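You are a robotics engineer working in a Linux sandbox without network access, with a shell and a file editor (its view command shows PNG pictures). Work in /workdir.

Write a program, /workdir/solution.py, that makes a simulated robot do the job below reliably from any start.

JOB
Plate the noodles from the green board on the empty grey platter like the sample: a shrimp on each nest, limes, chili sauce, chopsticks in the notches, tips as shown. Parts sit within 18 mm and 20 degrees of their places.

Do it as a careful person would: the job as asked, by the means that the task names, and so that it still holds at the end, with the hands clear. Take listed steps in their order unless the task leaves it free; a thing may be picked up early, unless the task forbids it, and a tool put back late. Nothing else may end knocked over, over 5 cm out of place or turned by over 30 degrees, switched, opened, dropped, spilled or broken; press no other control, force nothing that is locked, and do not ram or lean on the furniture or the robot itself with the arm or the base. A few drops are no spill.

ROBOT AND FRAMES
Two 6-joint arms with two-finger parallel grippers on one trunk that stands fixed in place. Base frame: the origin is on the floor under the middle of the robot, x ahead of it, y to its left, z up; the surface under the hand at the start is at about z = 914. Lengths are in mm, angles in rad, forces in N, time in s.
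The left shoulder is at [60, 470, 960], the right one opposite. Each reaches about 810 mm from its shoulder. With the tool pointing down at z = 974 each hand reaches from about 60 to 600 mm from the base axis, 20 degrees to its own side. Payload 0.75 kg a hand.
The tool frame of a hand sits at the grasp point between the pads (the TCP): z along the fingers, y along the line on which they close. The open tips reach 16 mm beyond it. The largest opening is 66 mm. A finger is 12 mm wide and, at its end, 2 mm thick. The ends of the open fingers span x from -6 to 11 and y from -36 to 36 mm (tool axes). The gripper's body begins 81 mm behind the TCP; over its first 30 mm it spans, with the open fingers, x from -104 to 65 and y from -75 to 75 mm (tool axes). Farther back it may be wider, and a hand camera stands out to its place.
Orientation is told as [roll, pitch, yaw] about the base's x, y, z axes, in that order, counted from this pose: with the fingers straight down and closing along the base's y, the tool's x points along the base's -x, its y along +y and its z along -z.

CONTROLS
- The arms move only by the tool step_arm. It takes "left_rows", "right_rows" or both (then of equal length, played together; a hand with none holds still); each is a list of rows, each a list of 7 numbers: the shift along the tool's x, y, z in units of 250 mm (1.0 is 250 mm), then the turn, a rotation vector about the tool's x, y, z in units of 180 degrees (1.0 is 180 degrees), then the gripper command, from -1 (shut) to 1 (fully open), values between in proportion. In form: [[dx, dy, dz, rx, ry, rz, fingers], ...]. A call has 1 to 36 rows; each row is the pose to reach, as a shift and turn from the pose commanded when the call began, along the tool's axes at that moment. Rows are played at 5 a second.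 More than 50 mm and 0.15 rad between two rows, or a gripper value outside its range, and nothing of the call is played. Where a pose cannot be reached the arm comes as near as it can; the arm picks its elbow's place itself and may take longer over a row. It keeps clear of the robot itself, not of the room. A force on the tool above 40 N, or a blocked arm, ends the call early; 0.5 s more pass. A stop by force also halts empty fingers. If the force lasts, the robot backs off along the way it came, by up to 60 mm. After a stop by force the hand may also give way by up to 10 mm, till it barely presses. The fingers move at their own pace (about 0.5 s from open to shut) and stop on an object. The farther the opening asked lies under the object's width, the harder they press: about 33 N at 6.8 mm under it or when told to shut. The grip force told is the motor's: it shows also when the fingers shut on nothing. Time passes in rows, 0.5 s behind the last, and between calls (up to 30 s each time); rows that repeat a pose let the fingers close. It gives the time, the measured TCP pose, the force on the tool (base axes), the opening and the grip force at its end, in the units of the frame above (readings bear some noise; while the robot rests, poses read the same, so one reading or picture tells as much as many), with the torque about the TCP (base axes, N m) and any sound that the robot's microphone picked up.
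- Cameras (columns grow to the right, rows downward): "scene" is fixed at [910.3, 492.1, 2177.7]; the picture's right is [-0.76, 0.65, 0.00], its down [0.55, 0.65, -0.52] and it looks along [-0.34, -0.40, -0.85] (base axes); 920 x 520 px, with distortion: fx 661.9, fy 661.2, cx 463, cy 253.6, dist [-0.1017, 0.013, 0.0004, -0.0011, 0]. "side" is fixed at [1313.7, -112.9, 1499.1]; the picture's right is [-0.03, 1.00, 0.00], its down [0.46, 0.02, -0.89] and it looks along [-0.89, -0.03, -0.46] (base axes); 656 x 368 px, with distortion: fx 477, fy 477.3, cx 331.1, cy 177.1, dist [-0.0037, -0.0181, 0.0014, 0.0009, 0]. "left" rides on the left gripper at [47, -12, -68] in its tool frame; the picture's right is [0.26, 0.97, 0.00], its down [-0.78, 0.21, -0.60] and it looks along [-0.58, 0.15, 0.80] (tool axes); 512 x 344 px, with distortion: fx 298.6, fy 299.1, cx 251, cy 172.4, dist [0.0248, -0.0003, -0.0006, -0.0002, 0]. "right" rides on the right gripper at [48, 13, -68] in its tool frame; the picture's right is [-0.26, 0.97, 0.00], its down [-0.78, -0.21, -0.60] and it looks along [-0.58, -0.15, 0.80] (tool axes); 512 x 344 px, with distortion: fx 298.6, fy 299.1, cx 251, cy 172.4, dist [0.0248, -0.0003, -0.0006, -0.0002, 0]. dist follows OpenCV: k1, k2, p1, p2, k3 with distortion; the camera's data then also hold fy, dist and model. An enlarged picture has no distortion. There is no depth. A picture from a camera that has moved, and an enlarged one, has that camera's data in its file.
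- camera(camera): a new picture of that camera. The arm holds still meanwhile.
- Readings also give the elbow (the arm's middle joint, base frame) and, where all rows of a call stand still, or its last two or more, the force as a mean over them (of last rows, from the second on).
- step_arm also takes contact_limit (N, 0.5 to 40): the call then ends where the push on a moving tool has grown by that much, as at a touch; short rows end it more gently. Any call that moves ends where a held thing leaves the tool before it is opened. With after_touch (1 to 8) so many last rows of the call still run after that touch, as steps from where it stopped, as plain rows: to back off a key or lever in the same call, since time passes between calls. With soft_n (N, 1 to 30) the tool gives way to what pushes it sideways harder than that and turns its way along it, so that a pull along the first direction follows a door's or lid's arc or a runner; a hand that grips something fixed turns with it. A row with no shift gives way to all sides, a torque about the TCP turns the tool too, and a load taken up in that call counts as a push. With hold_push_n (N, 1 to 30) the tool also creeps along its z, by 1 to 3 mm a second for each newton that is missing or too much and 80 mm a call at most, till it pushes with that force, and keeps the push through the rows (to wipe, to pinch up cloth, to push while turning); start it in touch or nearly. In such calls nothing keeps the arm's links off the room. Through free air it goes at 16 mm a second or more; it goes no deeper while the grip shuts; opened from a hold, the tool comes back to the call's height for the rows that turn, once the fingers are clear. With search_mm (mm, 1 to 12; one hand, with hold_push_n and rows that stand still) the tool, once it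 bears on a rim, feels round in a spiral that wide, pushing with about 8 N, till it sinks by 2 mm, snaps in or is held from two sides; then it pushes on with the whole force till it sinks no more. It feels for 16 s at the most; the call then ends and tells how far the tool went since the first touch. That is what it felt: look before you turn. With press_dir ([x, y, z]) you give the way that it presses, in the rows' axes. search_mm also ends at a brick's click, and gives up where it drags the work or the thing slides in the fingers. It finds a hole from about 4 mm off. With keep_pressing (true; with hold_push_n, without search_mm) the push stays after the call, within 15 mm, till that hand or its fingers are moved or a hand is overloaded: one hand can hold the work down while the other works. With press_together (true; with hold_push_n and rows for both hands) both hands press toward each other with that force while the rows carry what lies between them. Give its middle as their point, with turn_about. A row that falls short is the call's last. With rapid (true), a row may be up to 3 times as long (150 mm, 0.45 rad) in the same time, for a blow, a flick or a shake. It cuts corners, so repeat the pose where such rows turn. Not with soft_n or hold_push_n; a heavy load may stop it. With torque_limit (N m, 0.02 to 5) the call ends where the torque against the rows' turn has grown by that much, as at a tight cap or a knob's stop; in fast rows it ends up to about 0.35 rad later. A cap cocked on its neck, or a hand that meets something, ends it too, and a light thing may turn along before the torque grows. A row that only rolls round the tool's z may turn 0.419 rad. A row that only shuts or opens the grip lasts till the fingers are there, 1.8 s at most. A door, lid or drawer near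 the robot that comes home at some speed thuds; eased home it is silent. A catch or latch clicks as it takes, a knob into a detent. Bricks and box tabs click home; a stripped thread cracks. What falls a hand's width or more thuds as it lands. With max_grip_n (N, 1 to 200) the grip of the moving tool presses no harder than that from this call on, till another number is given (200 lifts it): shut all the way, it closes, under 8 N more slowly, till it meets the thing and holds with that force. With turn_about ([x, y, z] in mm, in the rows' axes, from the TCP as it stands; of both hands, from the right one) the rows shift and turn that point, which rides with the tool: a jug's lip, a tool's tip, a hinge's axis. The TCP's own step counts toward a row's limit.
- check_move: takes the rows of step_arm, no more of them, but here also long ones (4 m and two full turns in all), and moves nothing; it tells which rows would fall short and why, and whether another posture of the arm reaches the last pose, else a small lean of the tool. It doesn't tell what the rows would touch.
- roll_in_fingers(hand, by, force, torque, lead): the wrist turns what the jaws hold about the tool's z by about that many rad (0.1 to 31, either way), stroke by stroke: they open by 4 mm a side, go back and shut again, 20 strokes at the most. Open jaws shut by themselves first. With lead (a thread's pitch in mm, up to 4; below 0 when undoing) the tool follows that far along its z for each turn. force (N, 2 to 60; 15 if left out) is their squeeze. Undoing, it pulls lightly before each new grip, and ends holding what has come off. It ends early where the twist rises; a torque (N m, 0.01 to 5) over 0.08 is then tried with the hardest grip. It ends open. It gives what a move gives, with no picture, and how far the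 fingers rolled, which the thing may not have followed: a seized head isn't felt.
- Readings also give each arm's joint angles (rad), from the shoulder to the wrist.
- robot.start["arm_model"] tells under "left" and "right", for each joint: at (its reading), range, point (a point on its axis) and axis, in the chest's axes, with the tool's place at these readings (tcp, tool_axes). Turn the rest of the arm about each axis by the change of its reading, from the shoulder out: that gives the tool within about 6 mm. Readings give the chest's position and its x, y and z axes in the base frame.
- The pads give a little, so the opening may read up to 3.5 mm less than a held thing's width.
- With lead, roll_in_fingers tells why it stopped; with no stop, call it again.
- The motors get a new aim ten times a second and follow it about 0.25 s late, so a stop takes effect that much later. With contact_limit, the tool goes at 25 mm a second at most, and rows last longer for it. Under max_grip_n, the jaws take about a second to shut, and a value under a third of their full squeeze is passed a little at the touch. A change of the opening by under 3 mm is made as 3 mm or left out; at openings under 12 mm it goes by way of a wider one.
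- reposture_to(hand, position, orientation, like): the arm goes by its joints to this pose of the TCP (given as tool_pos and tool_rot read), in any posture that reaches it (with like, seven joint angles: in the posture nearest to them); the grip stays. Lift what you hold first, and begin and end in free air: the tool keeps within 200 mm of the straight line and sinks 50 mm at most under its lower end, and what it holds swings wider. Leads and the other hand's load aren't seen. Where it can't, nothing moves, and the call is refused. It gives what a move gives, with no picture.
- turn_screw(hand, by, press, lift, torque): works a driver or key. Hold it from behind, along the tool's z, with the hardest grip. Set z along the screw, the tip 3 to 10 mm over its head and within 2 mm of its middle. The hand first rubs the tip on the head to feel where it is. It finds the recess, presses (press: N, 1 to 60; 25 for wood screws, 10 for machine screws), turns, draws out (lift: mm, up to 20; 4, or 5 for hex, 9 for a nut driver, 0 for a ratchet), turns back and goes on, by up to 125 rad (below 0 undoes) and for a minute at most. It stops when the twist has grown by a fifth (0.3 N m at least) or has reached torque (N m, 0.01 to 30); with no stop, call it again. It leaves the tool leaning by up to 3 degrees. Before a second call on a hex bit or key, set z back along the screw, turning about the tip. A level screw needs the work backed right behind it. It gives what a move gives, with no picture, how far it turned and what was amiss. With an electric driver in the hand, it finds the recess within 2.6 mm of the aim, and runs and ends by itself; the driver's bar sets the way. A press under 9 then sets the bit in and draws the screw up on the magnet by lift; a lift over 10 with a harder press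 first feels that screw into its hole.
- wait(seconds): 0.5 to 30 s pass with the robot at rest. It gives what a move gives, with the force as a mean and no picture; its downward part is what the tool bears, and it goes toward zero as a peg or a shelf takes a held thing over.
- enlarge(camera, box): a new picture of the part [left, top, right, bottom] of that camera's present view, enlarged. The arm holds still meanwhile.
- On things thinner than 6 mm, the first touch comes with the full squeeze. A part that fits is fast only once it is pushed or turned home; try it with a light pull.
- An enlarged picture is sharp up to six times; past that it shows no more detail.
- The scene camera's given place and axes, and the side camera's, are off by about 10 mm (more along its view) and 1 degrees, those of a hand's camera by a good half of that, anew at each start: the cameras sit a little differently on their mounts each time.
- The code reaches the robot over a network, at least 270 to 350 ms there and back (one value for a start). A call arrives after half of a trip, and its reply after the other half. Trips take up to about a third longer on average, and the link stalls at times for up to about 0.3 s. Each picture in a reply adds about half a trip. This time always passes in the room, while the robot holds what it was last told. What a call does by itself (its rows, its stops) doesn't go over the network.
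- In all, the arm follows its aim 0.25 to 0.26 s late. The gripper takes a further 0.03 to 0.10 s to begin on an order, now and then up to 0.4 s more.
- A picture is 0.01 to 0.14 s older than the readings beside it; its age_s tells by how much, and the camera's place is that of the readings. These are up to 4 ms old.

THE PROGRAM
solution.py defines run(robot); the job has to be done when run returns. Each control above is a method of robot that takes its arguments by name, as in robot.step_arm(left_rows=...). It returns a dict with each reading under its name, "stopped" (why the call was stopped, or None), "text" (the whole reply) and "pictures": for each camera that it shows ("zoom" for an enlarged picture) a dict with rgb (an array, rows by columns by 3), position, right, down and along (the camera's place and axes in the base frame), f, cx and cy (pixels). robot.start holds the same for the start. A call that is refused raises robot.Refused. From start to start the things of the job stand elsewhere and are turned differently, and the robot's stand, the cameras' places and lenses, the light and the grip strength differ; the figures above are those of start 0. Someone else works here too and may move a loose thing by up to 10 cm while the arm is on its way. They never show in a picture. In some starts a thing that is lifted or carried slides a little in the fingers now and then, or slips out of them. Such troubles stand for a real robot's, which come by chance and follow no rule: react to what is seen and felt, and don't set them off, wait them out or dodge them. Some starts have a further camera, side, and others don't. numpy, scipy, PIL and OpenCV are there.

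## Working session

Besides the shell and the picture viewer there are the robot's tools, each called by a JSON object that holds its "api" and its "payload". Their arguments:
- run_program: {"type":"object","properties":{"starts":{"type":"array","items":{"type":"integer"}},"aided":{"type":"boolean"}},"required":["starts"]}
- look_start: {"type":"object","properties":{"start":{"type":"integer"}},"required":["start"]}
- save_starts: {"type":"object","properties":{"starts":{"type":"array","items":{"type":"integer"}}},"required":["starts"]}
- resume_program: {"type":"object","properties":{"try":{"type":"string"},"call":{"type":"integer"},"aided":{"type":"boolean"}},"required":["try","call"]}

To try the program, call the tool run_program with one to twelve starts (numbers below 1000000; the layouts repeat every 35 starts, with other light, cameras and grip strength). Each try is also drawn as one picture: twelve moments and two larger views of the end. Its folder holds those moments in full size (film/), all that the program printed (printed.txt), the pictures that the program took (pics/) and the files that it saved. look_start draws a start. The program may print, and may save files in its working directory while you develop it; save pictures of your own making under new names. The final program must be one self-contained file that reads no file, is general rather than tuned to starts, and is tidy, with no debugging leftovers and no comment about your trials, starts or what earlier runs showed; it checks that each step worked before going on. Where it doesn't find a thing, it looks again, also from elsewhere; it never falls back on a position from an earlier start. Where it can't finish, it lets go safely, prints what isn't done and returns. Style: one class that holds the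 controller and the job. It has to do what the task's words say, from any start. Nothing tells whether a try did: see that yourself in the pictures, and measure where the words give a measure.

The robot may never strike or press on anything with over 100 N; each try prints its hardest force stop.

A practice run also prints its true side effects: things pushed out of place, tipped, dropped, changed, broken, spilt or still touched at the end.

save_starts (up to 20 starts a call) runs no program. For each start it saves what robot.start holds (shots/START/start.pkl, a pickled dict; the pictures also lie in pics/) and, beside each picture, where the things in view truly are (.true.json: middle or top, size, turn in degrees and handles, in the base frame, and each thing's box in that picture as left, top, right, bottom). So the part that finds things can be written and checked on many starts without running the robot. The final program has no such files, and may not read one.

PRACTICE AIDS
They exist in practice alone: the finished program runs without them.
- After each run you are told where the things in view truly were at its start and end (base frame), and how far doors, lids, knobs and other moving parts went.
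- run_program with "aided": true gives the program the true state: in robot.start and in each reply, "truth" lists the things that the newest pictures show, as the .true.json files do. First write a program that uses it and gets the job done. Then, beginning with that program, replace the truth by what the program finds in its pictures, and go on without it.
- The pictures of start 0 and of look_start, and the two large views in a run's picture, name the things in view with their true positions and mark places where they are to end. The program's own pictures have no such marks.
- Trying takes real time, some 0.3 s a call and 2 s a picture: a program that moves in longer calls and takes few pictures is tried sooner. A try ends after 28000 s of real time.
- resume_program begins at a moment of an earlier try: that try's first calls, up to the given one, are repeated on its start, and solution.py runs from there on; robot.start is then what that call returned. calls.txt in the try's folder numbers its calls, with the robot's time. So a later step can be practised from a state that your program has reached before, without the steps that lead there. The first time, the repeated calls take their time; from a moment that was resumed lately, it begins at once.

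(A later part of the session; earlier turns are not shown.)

View /tmp/m.png

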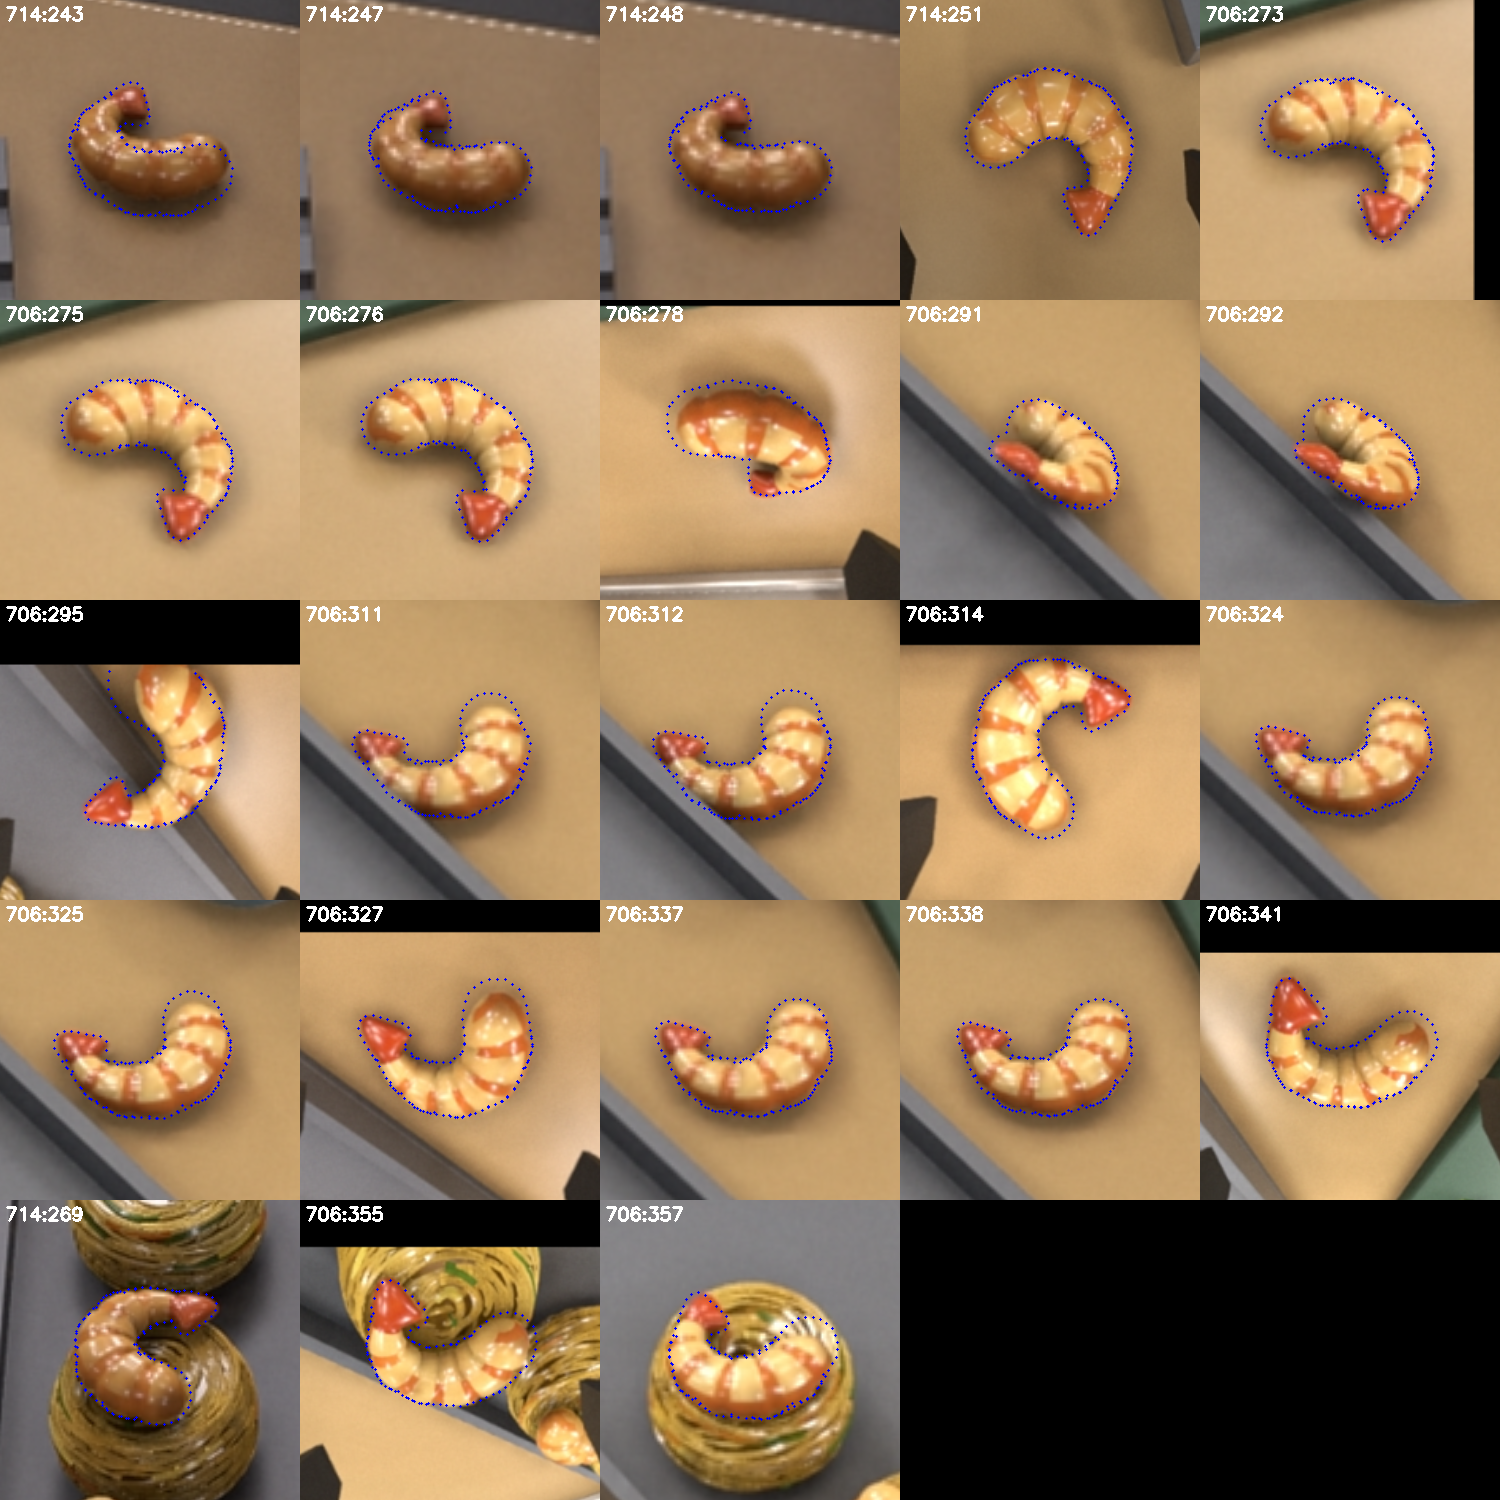

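```bash
cd /workdir; wc -l src/*.py; cat src/a_base.py src/a_grip.py
```

```text
   539 src/a_base.py
   103 src/a_grip.py
   412 src/b_see.py
   232 src/c_plan.py
   150 src/d_move.py
   277 src/e_job.py
  1713 total
"""Plate noodle nests, shrimps, limes, chili sauce and chopsticks like the sample.

The outlines of the platter, the board and the fingers calibrate the cameras and the arms. Then the
program repeats one round until every place is filled: survey the counter, plan a grip for the next
part, check the part with the hand's camera, carry it over (by way of a free spot where one grip or
one arm does not do) and look at the result. Lengths are in mm and angles in rad.
"""
from itertools import islice, product
from types import SimpleNamespace as Record

import cv2
import numpy as np
from scipy.linalg import null_space
from scipy.spatial import ConvexHull
from scipy.spatial.transform import Rotation

# ------------------------------------------------------------------------------------------ geometry
# Poses are 4 x 4 matrices. These helpers also take stacks of them.

X, Y, Z = np.eye(3)
DOWN = np.diag([-1.0, 1.0, -1.0])


def turn(vector):
    vector = np.asarray(vector, float)
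    return Rotation.from_rotvec(vector.reshape(-1, 3)).as_matrix().reshape(*vector.shape, 3)


def about(axis, angle):
    return turn(np.multiply.outer(angle, axis))


def pose(rotation=np.eye(3), position=np.zeros(3)):
    result = np.zeros(np.broadcast_shapes(np.shape(rotation)[:-2], np.shape(position)[:-1]) + (4, 4))
    result[..., :3, :3], result[..., :3, 3], result[..., 3, 3] = rotation, position, 1
    return result


def inverse(frame):
    back = frame[..., :3, :3].swapaxes(-1, -2)
    return pose(back, -(back @ frame[..., :3, 3:])[..., 0])


def transform(frame, points):
    return points @ frame[..., :3, :3].swapaxes(-1, -2) + frame[..., None, :3, 3]


def twist(step):
    """The pose that six numbers give: a shift and a rotation vector."""
    return pose(turn(step[..., 3:]), step[..., :3])


def difference(start, end):
    """The twist that leads from one pose to another, in the axes of the first."""
    change = inverse(start) @ end
    vectors = Rotation.from_matrix(change[..., :3, :3].reshape(-1, 3, 3)).as_rotvec()
    return np.concatenate([change[..., :3, 3], vectors.reshape(*change.shape[:-2], 3)], -1)


def shifted(frame, shift):
    return pose(frame[..., :3, :3], frame[..., :3, 3] + shift)


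def heading(frame):
    return np.arctan2(frame[..., 1, 0] - frame[..., 0, 1], frame[..., 0, 0] + frame[..., 1, 1])


def lean(frame):
    return np.arccos(np.clip(frame[..., 2, 2], -1, 1))


def wrapped(angle):
    return (angle + np.pi) % (2 * np.pi) - np.pi


def grid(*axes):
    return np.stack(np.meshgrid(*axes, indexing='ij'), -1).reshape(-1, len(axes)).astype(float)


def unit(vectors):
    return vectors / np.linalg.norm(vectors, axis=-1, keepdims=True)


def lookup(image, pixels, mode=cv2.INTER_LINEAR):
    """The image's values at an array of (column, row) pairs."""
    flat = np.atleast_2d(pixels.reshape(-1, *pixels.shape[-2:])).astype(np.float32)
    values = [cv2.remap(image, rows, None, mode, borderMode=cv2.BORDER_REPLICATE)
              for rows in np.array_split(flat, len(flat) // 32000 + 1)]
    return np.concatenate(values).reshape(pixels.shape[:-1] + image.shape[2:])


# ------------------------------------------------------------------------------------------ the arms

SIDE = {'left': -1, 'right': 1}
UPPER_ARM, FOREARM, HAND = np.array([60.0, 0.0, 300.0]), 300.0, 199.7
JOINT_RANGE = np.array([[-2.0, -1.7, 0.46, -2.0, 0.2, -2.9], [2.0, 1.15, 3.0, 2.0, 2.1, 2.9]])  # for grips
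JOINT_STOPS = np.array([[-3.0, -1.78, 0.3, -3.0, 0.1, -3.02], [3.0, 1.2, 3.08, 3.0, 2.17, 3.02]])  # for the way there
STRETCH = 601.0  # farthest that the wrist is taken from the shoulder
JOINT_SCATTER = np.radians([0.08, 0.13, 0.22, 0.09, 0.2, 0.14])  # of the places at which the joints come to rest
MIDDLE = pose(position=np.array([400, 0, 950]))  # errors of the commanded pose are twists about this point
AIM_SPREAD, AIM_DRIFT = (np.diag(np.repeat(deviations, 3) ** 2) for deviations in ((7, 0.02), (0.4, 1e-4)))


def shoulder(hand):
    return np.array([60.0, -470.0 * SIDE[hand], 960.0])


def homeward(point):
    """The level vector from a point to the nearer shoulder."""
    return min(((shoulder(hand) - point) * (1, 1, 0) for hand in SIDE), key=np.linalg.norm)


def pointing(hand, spot, roll, tilt):
    """The axes of a tool over a spot that tilts away from its shoulder."""
    bearing = np.arctan2(*(spot[:2] - shoulder(hand)[:2])[::-1])
    return about(Z, bearing) @ about(Y, -tilt) @ DOWN @ about(Z, roll)


def tool_of(hand, joints):
    """Forward kinematics. All joints turn about +z or +y here, on both arms."""
    frame = pose(position=shoulder(hand))
    links = (0 * Z, 0 * Z, UPPER_ARM, FOREARM * Z, 0 * Z, 0 * Z)
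    for k, (axis, link) in enumerate(zip((Z, Y, Y, Z, Y, Z), links)):
        frame = frame @ pose(about(axis, joints[..., k]), link)
    return frame @ pose(position=HAND * Z)


def wrist_of(hand, tool):
    return tool[..., :3, 3] - HAND * tool[..., :3, 2] - shoulder(hand)


def joints_of(hand, tool):
    """Inverse kinematics, elbow up."""
    wrist, upper = wrist_of(hand, tool), np.linalg.norm(UPPER_ARM)
    span = np.clip(np.linalg.norm(wrist, axis=-1), 20, upper + FOREARM - 0.01)
    bearing = np.arctan2(wrist[..., 1], wrist[..., 0])
    rise = np.arctan2(wrist[..., 2], np.hypot(wrist[..., 0], wrist[..., 1]))
    rise = rise + np.arccos((upper ** 2 + span ** 2 - FOREARM ** 2) / (2 * upper * span))
    bend = np.arccos((span ** 2 - upper ** 2 - FOREARM ** 2) / (2 * upper * FOREARM))
    lift, pitch = np.arctan2(UPPER_ARM[2], UPPER_ARM[0]) - rise, np.pi / 2 - rise + bend
    rest = about(Y, -pitch) @ about(Z, -bearing) @ tool[..., :3, :3]
    return np.stack([bearing, lift, pitch - lift, np.arctan2(rest[..., 1, 2], rest[..., 0, 2]), lean(rest),
                     np.arctan2(rest[..., 2, 1], -rest[..., 2, 0])], -1)


def slack(hand, joints):
    """How far each joint sags under the arm's weight, and how far friction holds it off that place."""
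    out = np.hypot(*wrist_of(hand, tool_of(hand, joints))[:2]) / 1000 - 0.5
    return (np.radians([0, 1.25 + 2.52 * out, 0.48, 0, 0.06, 0]),
            np.radians([0.14, max(0.83 + 1.81 * out, 0.2), 0.35, 0.11, 0.15, 0.15]))


def in_rows(hand, start, end):
    """The way between two sets of joint angles, in steps that are short enough for a row."""
    for count in range(1, 200):
        joints = np.linspace(start, end, count + 1)
        steps = difference(tool_of(hand, joints[:-1]), tool_of(hand, joints[1:]))
        if (np.linalg.norm(steps.reshape(-1, 2, 3), axis=2) < (47, 0.14)).all():
            break
    return joints[1:]


# ------------------------------------------------------------------------------------------ shapes


def solid(pieces, spacing, part=lambda points, normals: np.zeros(len(points), int)):
    """A shape made of convex pieces, with evenly spread points on its surface, each in a part of it."""
    hulls, rng, samples = [ConvexHull(piece) for piece in pieces], np.random.default_rng(0), []
    for hull in hulls:
        corners = hull.points[hull.simplices]
        areas = np.linalg.norm(np.cross(corners[:, 1] - corners[:, 0], corners[:, 2] - corners[:, 0]), axis=1)
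        faces = rng.choice(len(areas), int(20 * hull.area / spacing ** 2) + 1, p=areas / areas.sum())
        points = np.einsum('nk,nkd->nd', rng.dirichlet(np.ones(3), len(faces)), corners[faces])
        depth = np.min([(points @ other.equations[:, :3].T + other.equations[:, 3]).max(1) for other in hulls], 0)
        samples.append(np.c_[points, hull.equations[faces, :3]][depth > -0.1])
    samples = np.vstack(samples)
    cells = np.c_[np.round(samples[:, :3] / spacing), np.round(samples[:, 3:] * 0.75)]
    _, cell, counts = np.unique(cells, axis=0, return_inverse=True, return_counts=True)
    means = np.stack([np.bincount(cell.ravel(), column) for column in samples.T], 1) / counts[:, None]
    points, normals = means[counts > 2, :3], unit(means[counts > 2, 3:])
    corners = np.vstack([hull.points[hull.vertices] for hull in hulls])
    corners = corners[np.unique(np.round(corners / spacing * 1.5), axis=0, return_index=True)[1]]
    return Record(pieces=pieces, planes=[hull.equations for hull in hulls], points=points, normals=normals,
                  areas=counts[counts > 2] * spacing ** 2 / 20, parts=part(points, normals),
                  skin=np.vstack([points, corners]))


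def lathe(radii, heights):
    angles = np.linspace(0, 2 * np.pi, 28, endpoint=False)
    return np.vstack([np.c_[r * np.cos(angles), r * np.sin(angles), 0 * angles + z] for r, z in zip(radii, heights)])


def ball(x, y, z, radius):
    return lathe(radius * np.sin(np.linspace(0.2, 2.94, 8)), radius * np.cos(np.linspace(0.2, 2.94, 8)))[::2] + (x, y, z)


def lime_shape():
    """A 60 degree wedge that lies on a cut face, with its edge along x and its skin toward +y."""
    along, across = grid(np.linspace(0, np.pi, 17), np.linspace(0, np.pi / 3, 6)).T
    points = np.c_[27 * np.cos(along), 24.4 * np.sin(along) * np.cos(across), 24.4 * np.sin(along) * np.sin(across)]
    return solid([points - (0, 12.3, 10.4)], 3.5, lambda points, normals: (normals[:, 1] > 0.05).astype(int))


def shrimp_shape():
    """A curl that is open toward -y, with its head at +x."""
    joints = [ball(*row) for row in ((15.5, 2.3, 1, 8), (9.6, 8.8, 1, 8.8), (1.3, 12, 1, 8.7), (-8.7, 9.8, 0.8, 7.7),
                                     (-14.2, 3.3, 0.5, 7.2), (-16, -4, 0.5, 5.5), (-14.2, -12.4, 0.5, 3.8))]
    tail = np.vstack([ball(-12.7, -14, 0.7, 4.7), ball(-11.4, -19.6, 0.7, 3.3), ball(-6.4, -12.2, 1, 2.4)])
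    return solid([np.vstack(pair) for pair in zip(joints, joints[1:])] + [tail], 3.5,
                 lambda points, normals: (points[:, 1] < -11).astype(int))


def stick_shape():
    """A square chopstick along y, with its bare tip at +y. It lies as level as an even bar."""
    lengths = np.linspace(-110, 110, 23)
    halves = np.interp(lengths, (-110, 60, 110), (3.7, 2.85, 2.15))
    shape = solid([np.vstack([grid((-h, h), (y,), (-h, h)) for y, h in zip(lengths, halves)])], 4,
                  lambda points, normals: (points[:, 1] > 60).astype(int))
    shape.skin = grid((-3.7, 3.7), np.linspace(-110, 110, 56), (-4, 4))
    return shape


def board_shape():
    rounding = ball(0, 0, 0, 3.5)
    return solid([np.vstack([rounding + corner for corner in grid((-167, 167), (-121.7, 121.7), (3.5, 6.5))])], 40)


COUNTER = 914.0
FINGER = np.vstack([grid((-2.1, 7.8), (0, 1.8), (16,)), grid((-25, 24), (6.3,), (-48,)), grid((-13, 20.6), (29.8,), (-48,))])
FINGERS = {side: solid([FINGER * (1, side, 1)], 5) for side in (1, -1)}
TRAYS = {'platter': solid([grid((-160.2, 160.2), (-85, 85), (16.8, 17))], 40), 'board': board_shape()}
TRAY_SIZE = {'platter': (320, 170), 'board': (340, 250)}
PLATTER_FLOOR, PLATTER_RIM, NOTCH_FLOOR, NOTCHES = 6.0, 18.0, 13.0, (108.0, 134.0)
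BOARD_TOP, REST_TOP = 10.0, 24.0
STICK_SEATS = COUNTER + 4 + np.array([NOTCH_FLOOR, REST_TOP])

# Each kind of part: its number, its shape about its middle, half its height, whether it is round, and for
# each part of its surface how well each colour speaks for it.
KINDS = {
    'nest': Record(count=3, half=15, round=True, looks=[{'nest': 1, 'shrimp': 0.35, 'flesh': 0.3}],
                   shape=solid([lathe((24.3, 27.9, 28.7, 28.3, 26, 23.9), (-15, -11, -4, 4, 11, 15))], 5)),
    'shrimp': Record(count=3, half=7, round=False, shape=shrimp_shape(),
                     looks=[{'shrimp': 1, 'red': 0.5, 'nest': 0.15}, {'red': 2, 'shrimp': 0.2}]),
    'lime': Record(count=2, half=10.4, round=False, shape=lime_shape(),
                   looks=[{'flesh': 1, 'skin': 0.5}, {'skin': 1, 'flesh': 0.55}]),
    'dish': Record(count=1, half=11, round=True, looks=[{'blue': 1, 'red': 0.3}, {'red': 1, 'blue': 0.8}],
                   shape=solid([lathe((20.6, 24.8, 25.6, 26.5), (-11, -8, -1, 11))], 5,
                               lambda points, normals: (normals[:, 2] > 0.9).astype(int))),
    'stick': Record(count=2, half=4, round=False, shape=stick_shape(),
                    looks=[{'red': 1, 'shrimp': 0.2}, {'shrimp': 0.9, 'nest': 0.7, 'counter': 0.4}]),
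}
LIME_EDGE = pose(position=np.array([0, -12.3, -10.4]))
LIME_FLIP = LIME_EDGE @ pose(about(about(X, np.pi / 6) @ Y, np.pi)) @ inverse(LIME_EDGE)  # onto its other cut face
LIME_FACE = LIME_EDGE @ pose(about(X, np.pi / 3))  # the upper cut face, with points on and beside its white lines
LIME_LINES = transform(pose(about(Z, np.radians([22, 53, 90, 127, 158]))), grid(range(6, 18), (-1.3, 0, 1.3), (0,)))
SHRIMP_FLIP = pose(about(X, np.pi), 2 * Z)
POSTURES = {name: about(Z, np.arange(8) * np.pi / 4)[:, None] @ about(X, np.array([0, roll]))  # upright or rolled over
            for name, roll in (('lime', -2.0), ('shrimp', np.pi))}
for _name, _kind in KINDS.items():
    _spin = 0.001 if _kind.round else 1
    _kind.play = np.array([5, 5, 0, 0.05, 0, 0.04] if _name == 'stick' else [5, 5, 0, 0.25, 0.25, 0.3 * _spin])
    _kind.doubt = np.array([2, 3, 2, 0.025, 0.005, 0.025] if _name == 'stick' else [2, 2, 2, 0.09, 0.09, 0.09 * _spin])

# ------------------------------------------------------------------------------------------ pictures

# A pixel's features are log(R/G), log(G/B) and log(G), all relative to the counter's, and the log of its
# texture. Each colour is a sum of Gaussians: weight, means, deviations, correlation of the first two.
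COLOURS = (
    ('counter', 2.28, (0.00, 0.00, 0.00, -4.46), (0.013, 0.026, 0.10, 0.32), 0.56),
    ('counter', 0.69, (-0.01, -0.05, -0.01, -3.91), (0.035, 0.076, 0.21, 0.72), 0.91),
    ('counter', 0.80, (0.07, 0.05, -0.35, -4.10), (0.060, 0.080, 0.35, 0.50), 0.60),
    ('board', 1.97, (-0.40, -0.16, -0.54, -3.86), (0.031, 0.031, 0.16, 0.47), 0.00),
    ('board', 0.30, (-0.38, -0.14, -0.90, -3.50), (0.070, 0.060, 0.30, 0.70), 0.00),
    ('platter', 1.43, (-0.19, -0.38, -0.20, -4.31), (0.011, 0.021, 0.14, 0.35), 0.31),
    ('platter', 0.57, (-0.18, -0.36, -0.49, -3.33), (0.020, 0.044, 0.27, 0.70), 0.71),
    ('robot', 0.99, (-0.08, -0.21, -1.52, -3.36), (0.047, 0.082, 0.27, 0.62), 0.75),
    ('nest', 0.72, (0.02, 0.31, -0.07, -2.59), (0.038, 0.136, 0.19, 0.52), 0.70),
    ('nest', 0.27, (0.00, 0.33, -0.35, -1.75), (0.100, 0.200, 0.31, 0.47), 0.50),
    ('shrimp', 0.53, (0.07, 0.12, 0.05, -2.14), (0.053, 0.073, 0.17, 0.52), 0.70),
    ('shrimp', 0.46, (0.18, 0.20, -0.46, -1.45), (0.120, 0.137, 0.32, 0.42), 0.71),
    ('skin', 0.50, (-0.57, 0.72, -0.36, -2.38), (0.071, 0.190, 0.23, 0.66), -0.37),
    ('flesh', 0.50, (-0.27, 0.29, -0.03, -2.69), (0.064, 0.179, 0.22, 0.94), -0.07),
    ('blue', 0.22, (-0.31, -0.48, -0.50, -1.17), (0.096, 0.090, 0.27, 0.47), 0.39),
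    ('blue', 0.28, (-0.57, -0.48, -0.73, -2.49), (0.156, 0.062, 0.21, 0.80), 0.49),
    ('red', 0.71, (0.50, -0.11, -0.68, -1.46), (0.185, 0.166, 0.29, 0.76), 0.41),
    ('red', 0.29, (0.81, -0.15, -1.41, -0.88), (0.163, 0.089, 0.36, 0.59), 0.34),
< truncated lines 295-403 >
...peak = np.pad((step[:, 1:-1] >= step[:, :-2]) & (step[:, 1:-1] > step[:, 2:]), ((0, 0), (1, 1)))
    peak &= lookup(view.hidden.view(np.uint8), lines[:, at], cv2.INTER_NEAREST) == 0
    clear = peak * np.minimum(step / 0.15, 1) * np.clip(1.5 * ending, 0.1, 1)
    best = ((clear + 0.2 * peak * step) * np.exp(-(offsets[at] / reach) ** 2)).argmax(1).clip(1, len(at) - 2)
    before, top, after = (step[np.arange(len(best)), best + k] for k in (-1, 0, 1))
    fine = np.clip(0.5 * (before - after) / np.minimum(before - 2 * top + after, -1e-6), -1, 1)
    return offsets[at][best] + fine, clear[np.arange(len(best)), best]


def fit_outlines(sights, mean, spread, reaches):
    """Update a Gaussian estimate so that shapes lie on their outlines in pictures. Gives its new mean and covariance.

    A sight has a view, a shape, its evidence picture, a mask of what hides it, a spacing, and place: the shape's
    pose in the camera's frame for a state. It gets share: how much of its outline was found (nan if none is in view).
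    """
    state, prior = mean.copy(), np.linalg.inv(spread)
    slopes = [difference(sight.place(mean), sight.place(mean + 1e-5 * np.eye(len(mean)))) / 1e-5 for sight in sights]
    for reach in reaches:
        information, pull = prior.copy(), prior @ (mean - state)
        for sight, slope in zip(sights, slopes):
            view, placed, sight.share = sight.view, sight.place(state), np.nan
            points, normals = outline(view, sight.shape, placed, sight.hidden, sight.spacing)
            if len(points) < 8:
                continue
            seen = transform(placed, points)
            scale = view.f / seen[:, 2]
            pixel_reach = int(np.clip(reach * np.median(scale), 3, 90))
            offsets, clear = find_edges(view, sight.evidence, project(view, seen), normals, pixel_reach,
                                        int(np.clip(2 * np.median(scale), 2, 6)))
            push = np.c_[normals, -(normals * seen[:, :2]).sum(1) / seen[:, 2]] @ placed[:3, :3] * scale[:, None]
            jacobian = np.c_[push, np.cross(points, push)] @ slope.T
            noise = max(pixel_reach / 3, 0.9)
            weights = clear / (1 + (offsets / noise) ** 2)
            sight.share = np.mean(weights > 0.25)
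            sight.debug = points, normals, offsets / scale, clear
            weights = weights / noise ** 2 / max(3, len(points) / 25)
            information += jacobian.T @ (weights[:, None] * jacobian)
            pull += jacobian.T @ (weights * offsets)
        state += np.linalg.solve(information, pull)
    return state, np.linalg.inv(information)


def evidence_for(view, kind, hidden):
    """One picture for each part of the kind's surface."""
    layers = np.dstack([sum(gain * view.chance[name] for name, gain in look.items()) for look in KINDS[kind].looks])
    layers[hidden] = NEUTRAL
    return layers


def agreement(view, kind, evidence, placed):
    """For poses in the camera's frame: the area (square pixels) that speaks for the part, and its whole area."""
    shape = KINDS[kind].shape
    seen = transform(placed.astype(np.float32), shape.points.astype(np.float32))
    facing = -np.einsum('...d,...d', seen, shape.normals @ placed[..., :3, :3].swapaxes(-1, -2))
    areas = np.maximum(facing, 0) * shape.areas * view.f ** 2 / np.maximum(seen[..., 2], 50) ** 3
    found = lookup(evidence, project(view, seen))[..., np.arange(len(shape.parts)), shape.parts]
    return (areas * (found - NEUTRAL)).sum(-1), areas.sum(-1)


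def climb(judge, starts, spread, rounds, rng):
    """Random search from each start; gives the results, best first. judge gives corrected poses and their values."""
    best, top = judge(starts)
    for k in range(rounds):
        steps = rng.normal(size=(len(best), 40, 6)) * rng.uniform(0, 1.4, (len(best), 40, 6)) * spread * 0.78 ** k
        tried, values = judge(pose(best[:, None, :3, :3] @ turn(steps[..., 3:]), best[:, None, :3, 3] + steps[..., :3]))
        rows, winners = np.arange(len(best)), values.argmax(1)
        better = values[rows, winners] > top
        best[better], top[better] = tried[rows, winners][better], values[rows, winners][better]
    return best[np.argsort(-top)]


# ------------------------------------------------------------------------------------------ the counter from above

MAP_ORIGIN, MAP_SIZE = np.array([200.0, -480.0]), (600, 1180)  # one pixel is one mm
COUNTER_DEPTH = 425.0  # from the front edge to the stove
STOVE_TOP = 120.0  # height allowed for the stove and what stands on it
SAMPLE_PROFILE = (14, 16, 44, 46), (0, 65, 65, 105)  # the sample may stand this far right of the platter, this high


def relief(name):
    """Heights of a tray over the counter, in a picture about its middle with two pixels to the mm."""
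    u, v = np.meshgrid(np.arange(-360, 361) / 2, np.arange(-270, 271) / 2)
    length, width = TRAY_SIZE[name]
    if name == 'board':
        rests = (np.abs(np.abs(u + 40) - 65) < 6) & (np.abs(v + 73) < 37)
        heights = np.where(rests, REST_TOP, BOARD_TOP)
    else:
        notch = np.clip(PLATTER_RIM + 2 * (np.abs(u[..., None] - NOTCHES).min(-1) - 7.5), NOTCH_FLOOR, PLATTER_RIM)
        heights = np.where((np.abs(u) < length / 2 - 6) & (np.abs(v) < width / 2 - 6), PLATTER_FLOOR, notch)
    return np.where((np.abs(u) <= length / 2) & (np.abs(v) <= width / 2), heights, 0).astype(np.float32)


RELIEFS = {name: relief(name) for name in TRAYS}


def height_at(heights, points):
    return lookup(heights, points[..., :2] - MAP_ORIGIN, cv2.INTER_NEAREST)


def lowered(shape, poses, heights):
    """The poses moved up or down until the shape just touches the ground."""
    points = transform(poses, shape.skin)
    return shifted(poses, (height_at(heights, points) - points[..., 2]).max(-1)[..., None] * Z)


def wobble(shape, poses, heights):
    """How far a shape that touches the ground would sink by tipping over a little."""
    points = transform(poses, shape.skin)
    gaps, arms = points[..., 2] - height_at(heights, points), 0.15 * (points - poses[..., None, :3, 3])
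    sinks = [(gaps - arms @ way).min(-1) for way in about(Z, np.arange(8) * np.pi / 4) @ X]
    return np.maximum(np.max(sinks, 0), 0)


def seated(kind, poses):
    """Whether a part is a chopstick at the height of the notches or of the rests."""
    return (kind == 'stick') & (np.abs(poses[..., 2, 3, None] - STICK_SEATS).min(-1) < 1)


def levelled(shape, frame, heights):
    """The pose in which a shape lies level on the ground, at this place and heading."""
    return lowered(shape, pose(about(Z, heading(frame)), frame[:3, 3]), heights)


def with_things(heights, things, margin=0):
    """The height map with these things standing on it, each wider by a margin."""
    pieces = [transform(thing.pose, piece) for thing in things for piece in KINDS[thing.kind].shape.pieces]
    tops = np.zeros_like(heights)
    for points in sorted(pieces, key=lambda points: points[:, 2].max()):
        hull, top = cv2.convexHull(np.round(points[:, :2] - MAP_ORIGIN).astype(np.int32)), float(points[:, 2].max())
        cv2.polylines(cv2.fillConvexPoly(tops, hull, top), [hull], True, top, max(2 * margin, 1))
    return np.maximum(heights, tops)


def grown(heights, margin):
    """The height map with all that stands out made wider by a margin."""
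    square = cv2.dilate(heights, np.ones((margin // 2 * 2 + 1,) * 2, np.uint8))
    return cv2.dilate(square, cv2.getStructuringElement(cv2.MORPH_CROSS, (3, 3)), iterations=margin - margin // 2)


def from_above(view, image, height, step):
    """A picture laid on the map at a height (one number, or a map with that step)."""
    spots = grid(np.arange(0, MAP_SIZE[1], step), np.arange(0, MAP_SIZE[0], step))[:, ::-1] + MAP_ORIGIN
    spots = spots.reshape(-1, len(range(0, MAP_SIZE[0], step)), 2)
    points = np.dstack([spots, np.broadcast_to(height, spots.shape[:2])])
    return lookup(image, project(view, transform(inverse(view.pose), points))), spots


# ------------------------------------------------------------------------------------------ grips and places

OPEN, TIP = 66.0, np.array([2.85, 0.0, 16.0])
FLOOR_GAP = 1.2  # the fingers as modelled touch a surface from this far


def finger_points():
    """Points on the finger on the +y side, with y counted from the face of its tip."""
    sections = []
    for back in (0, 3, 6, 10, 14, 19, 25, 32, 40, 50, 64, 78):
        low, high, inner, outer = (np.interp(back, (0, 64), ends) for ends in ((-2.1, -25), (7.8, 25), (0, 6.3), (1.8, 30)))
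        sections.append(grid(np.linspace(low, high, 3), (inner, outer), (16 - back,)))
    return np.vstack(sections)


FINGER_POINTS = finger_points()
BODY_POINTS = np.vstack([grid((-25, 0, 25), np.linspace(-75, 75, 9), (-76, -100)), grid((45, 65), (-27, -9, 9, 27), (-76, -105)),
                         grid(np.linspace(-120, -40, 5), (-22, 0, 22), (-97, -140))])


def fingers_at(tools, openings, points=FINGER_POINTS):
    """The points of both fingers for stacks of tool poses and openings."""
    aside = tools[..., None, :3, 1] * np.asarray(openings)[..., None, None] / 2
    return np.concatenate([transform(tools, points * (1, side, 1)) + side * aside for side in (1, -1)], -2)


def grip_table(kind, *groups, spares=(12,)):
    """The ways to hold a part, as tool poses in its frame, from groups of sites, tilts and variants.

    A site is the point between the pads, the bearing of the closing line from y, the width there and a cost. The
    tool tilts about the closing line. A variant is how far the tips reach past the site, how high they stay over
    the part's underside at least, how far the closing line sways from level, and a cost. Angles are in degrees.
    The variants of one grip make a family. A spare is how much wider than the part the fingers open.
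    """
    families = [(*site, flip, tilt, variants) for sites, tilts, variants in groups
                for site, flip, tilt in product(sites, (0, 180), tilts)]
    rows = np.array([(*family[:-1], *variant, spare, k) for k, family in enumerate(families)
                     for variant, spare in product(family[-1], spares)])
    bearing, width, site_cost, flip, tilt, depth, least, sway, variant_cost, spare, family = rows[:, 3:].T
    axes = about(Z, np.radians(bearing)) @ about(X, np.radians(sway)) @ about(Y, np.radians(tilt))
    tools = pose(axes @ DOWN @ about(Z, np.radians(flip)), rows[:, :3]) @ pose(position=np.outer(depth, Z) - TIP)
    shape, openings = KINDS[kind].shape, np.minimum(width + spare, OPEN)
    height = fingers_at(tools, openings)[..., 2].min(1) - shape.skin[:, 2].min()
    tools = shifted(tools, np.outer(np.maximum(least - height, 0), Z))
    points = fingers_at(tools, openings, FINGER_POINTS[:42])
    gaps = np.min([(points @ planes[:, :3].T + planes[:, 3]).max(-1) for planes in shape.planes], (0, 2))
    table = dict(tools=tools, widths=width, openings=openings, families=family, heights=np.maximum(height, least),
                 costs=site_cost + variant_cost + (max(spares) - spare) / 2)
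    return Record(**{name: column[gaps > 1.5] for name, column in table.items()})


def leeway(kind, yaws=(0,), rolls=(0,), drops=(0,)):
    """How far from its resting pose a part may be let go: turned about the vertical, rolled, and raised.

    A rolled shrimp slides back as it falls level and, if it lands on its head, swings round. That is allowed for.
    """
    yaw, roll, drop = grid(yaws, rolls, drops).T
    slide, swing = (kind == 'shrimp') * np.array([roll / 10, np.maximum(roll, 0) / 4.5])
    turns = pose(about(Z, np.radians(yaw - swing)) @ about(-X if kind == 'lime' else Y, np.radians(roll)), np.outer(slide, X))
    skin = KINDS[kind].shape.skin
    rise = skin[:, 2].min() - transform(turns, skin)[..., 2].min(-1)
    costs = (0 if KINDS[kind].round else yaw / 7) ** 2 + (roll / (25 if kind == 'stick' else 12)) ** 2 + drop / 5
    return Record(poses=shifted(turns, np.outer(rise + drop, Z)), costs=costs)


TILTS = np.arange(-48, 49, 8)
GRIPS = {
    'nest': grip_table('nest', ([(0, 0, -2, 0, 57, 0)], TILTS, [(7, 3, 0, 0), (3, 3, 0, 0.6)])),
    'dish': grip_table('dish', ([(0, 0, 1, 0, 51.5, 0)], TILTS, [(7, 3, 0, 0), (3, 3, 0, 0.6)])),
    # A slippery wedge holds only at its very bottom. On level ground the tips have to touch the ground: across
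    # it, with the finger at its skin a little lower, or from end to end. Where it overhangs they go under it.
    # One that has rolled onto its skin is taken by the ends of its edge.
    'lime': grip_table(
        'lime',
        *(([(np.interp(tilt, (-10, 0, 8, 16, 24), (8.5, 8, 4, 1, -0.5)), 1, -15, 0, 21.5, max(tilt - 16, 0) / 14)], [tilt],
           [(0, 1.3, -8, 0)]) for tilt in TILTS),
        ([(0, -1, -15, 90, 52, 0.2)], TILTS[TILTS <= 0], [(0, 1.3, 0, 0)]),
        ([(0, -1.5, -15, 90, 52, 1)], [8], [(0, 1.3, 0, 0)]),
        ([(0, -9, -15, 90, 52, 1)], TILTS[TILTS >= 32], [(0, 1.3, 0, 0)]),
        ([(x, 0, -20, 0, 23, 0.2 + abs(x) / 30) for x in (-11, -6, 0, 6, 11)] + [(0, -3, -20, 90, 52, 0.4)], TILTS,
         [(0, -4, 0, 0), (0, -2.5, 0, 0.6)]),
        ([(0, -11, -9.6, 90, 52, 1)], range(-104, -63, 8), [(7, -9, 0, 0)])),
    'shrimp': grip_table('shrimp', ([(1, 2.8, 1, 88, 44, 0), (1, -0.6, 1, 101, 44, 0.1), (3.5, 6, 1, 73, 41, 0.5),
                                     (-1.7, 3.2, 1, 117, 43, 0.3), (-1.6, 2, 1, 126, 43.5, 0.7)], TILTS,
                                    [(7, 2, 0, 0), (7, 3.5, 0, 1), (7, 1.3, -4, 1.5), (7, 1.3, 4, 1.5)])),
    'stick': grip_table('stick', ([(0, y, 0, 90, 7.4, cost) for y, cost in zip((-80, -55, -35, -10, 15, 45), (4, 1.5, 0.5, 0, 0.5, 3))],
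                                  TILTS, [(5, -9, 0, 0), (2, -9, 0, 0.2), (2, 1.3, 0, 0.5)]), spares=(12, 7.5)),
}
GRIP_FORCE = {'nest': 4.6, 'shrimp': 5, 'lime': 12, 'dish': 12, 'stick': 25}
AS_IT_LIES = {name: leeway(name, range(-180, 180, 12) if kind.round else (0,)) for name, kind in KINDS.items()}
FOR_A_WHILE = {**AS_IT_LIES, 'lime': leeway('lime', rolls=(0, 25, 40), drops=(0, 5.5))}
LEEWAY = {**AS_IT_LIES, 'shrimp': leeway('shrimp', np.linspace(-10, 10, 7), range(-33, 34, 11)),
          'lime': leeway('lime', (-7, 0, 7), (0, 25, 40), (0, 5.5)), 'stick': leeway('stick', rolls=range(-30, 31, 10))}
# A lime on its wrong face is rolled over its edge and let go with its skin raised. That takes a grip from the skin's side.
TURN_OVER = leeway('lime', rolls=(-20, -30, -40), drops=(2, 4))
TURN_OVER.poses = TURN_OVER.poses @ LIME_FLIP
TURNING_COSTS = np.where(lean(TURN_OVER.poses[2] @ GRIPS['lime'].tools) > np.pi - 0.9, 18, np.inf)

# The sample, in the platter's frame (x toward the notches), in the order of the task: kind, x, y and turn in degrees.
SAMPLE = (*(('nest', x, 35.5, 0) for x in (31, -42.5, -116)), *(('shrimp', x, 36.5, 20) for x in (31, -42.5, -116)),
          ('lime', -40.5, -42, 0), ('lime', -112.5, -42, 0), ('dish', 40, -41, 0), *(('stick', x, -3.5, 0) for x in NOTCHES))
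```

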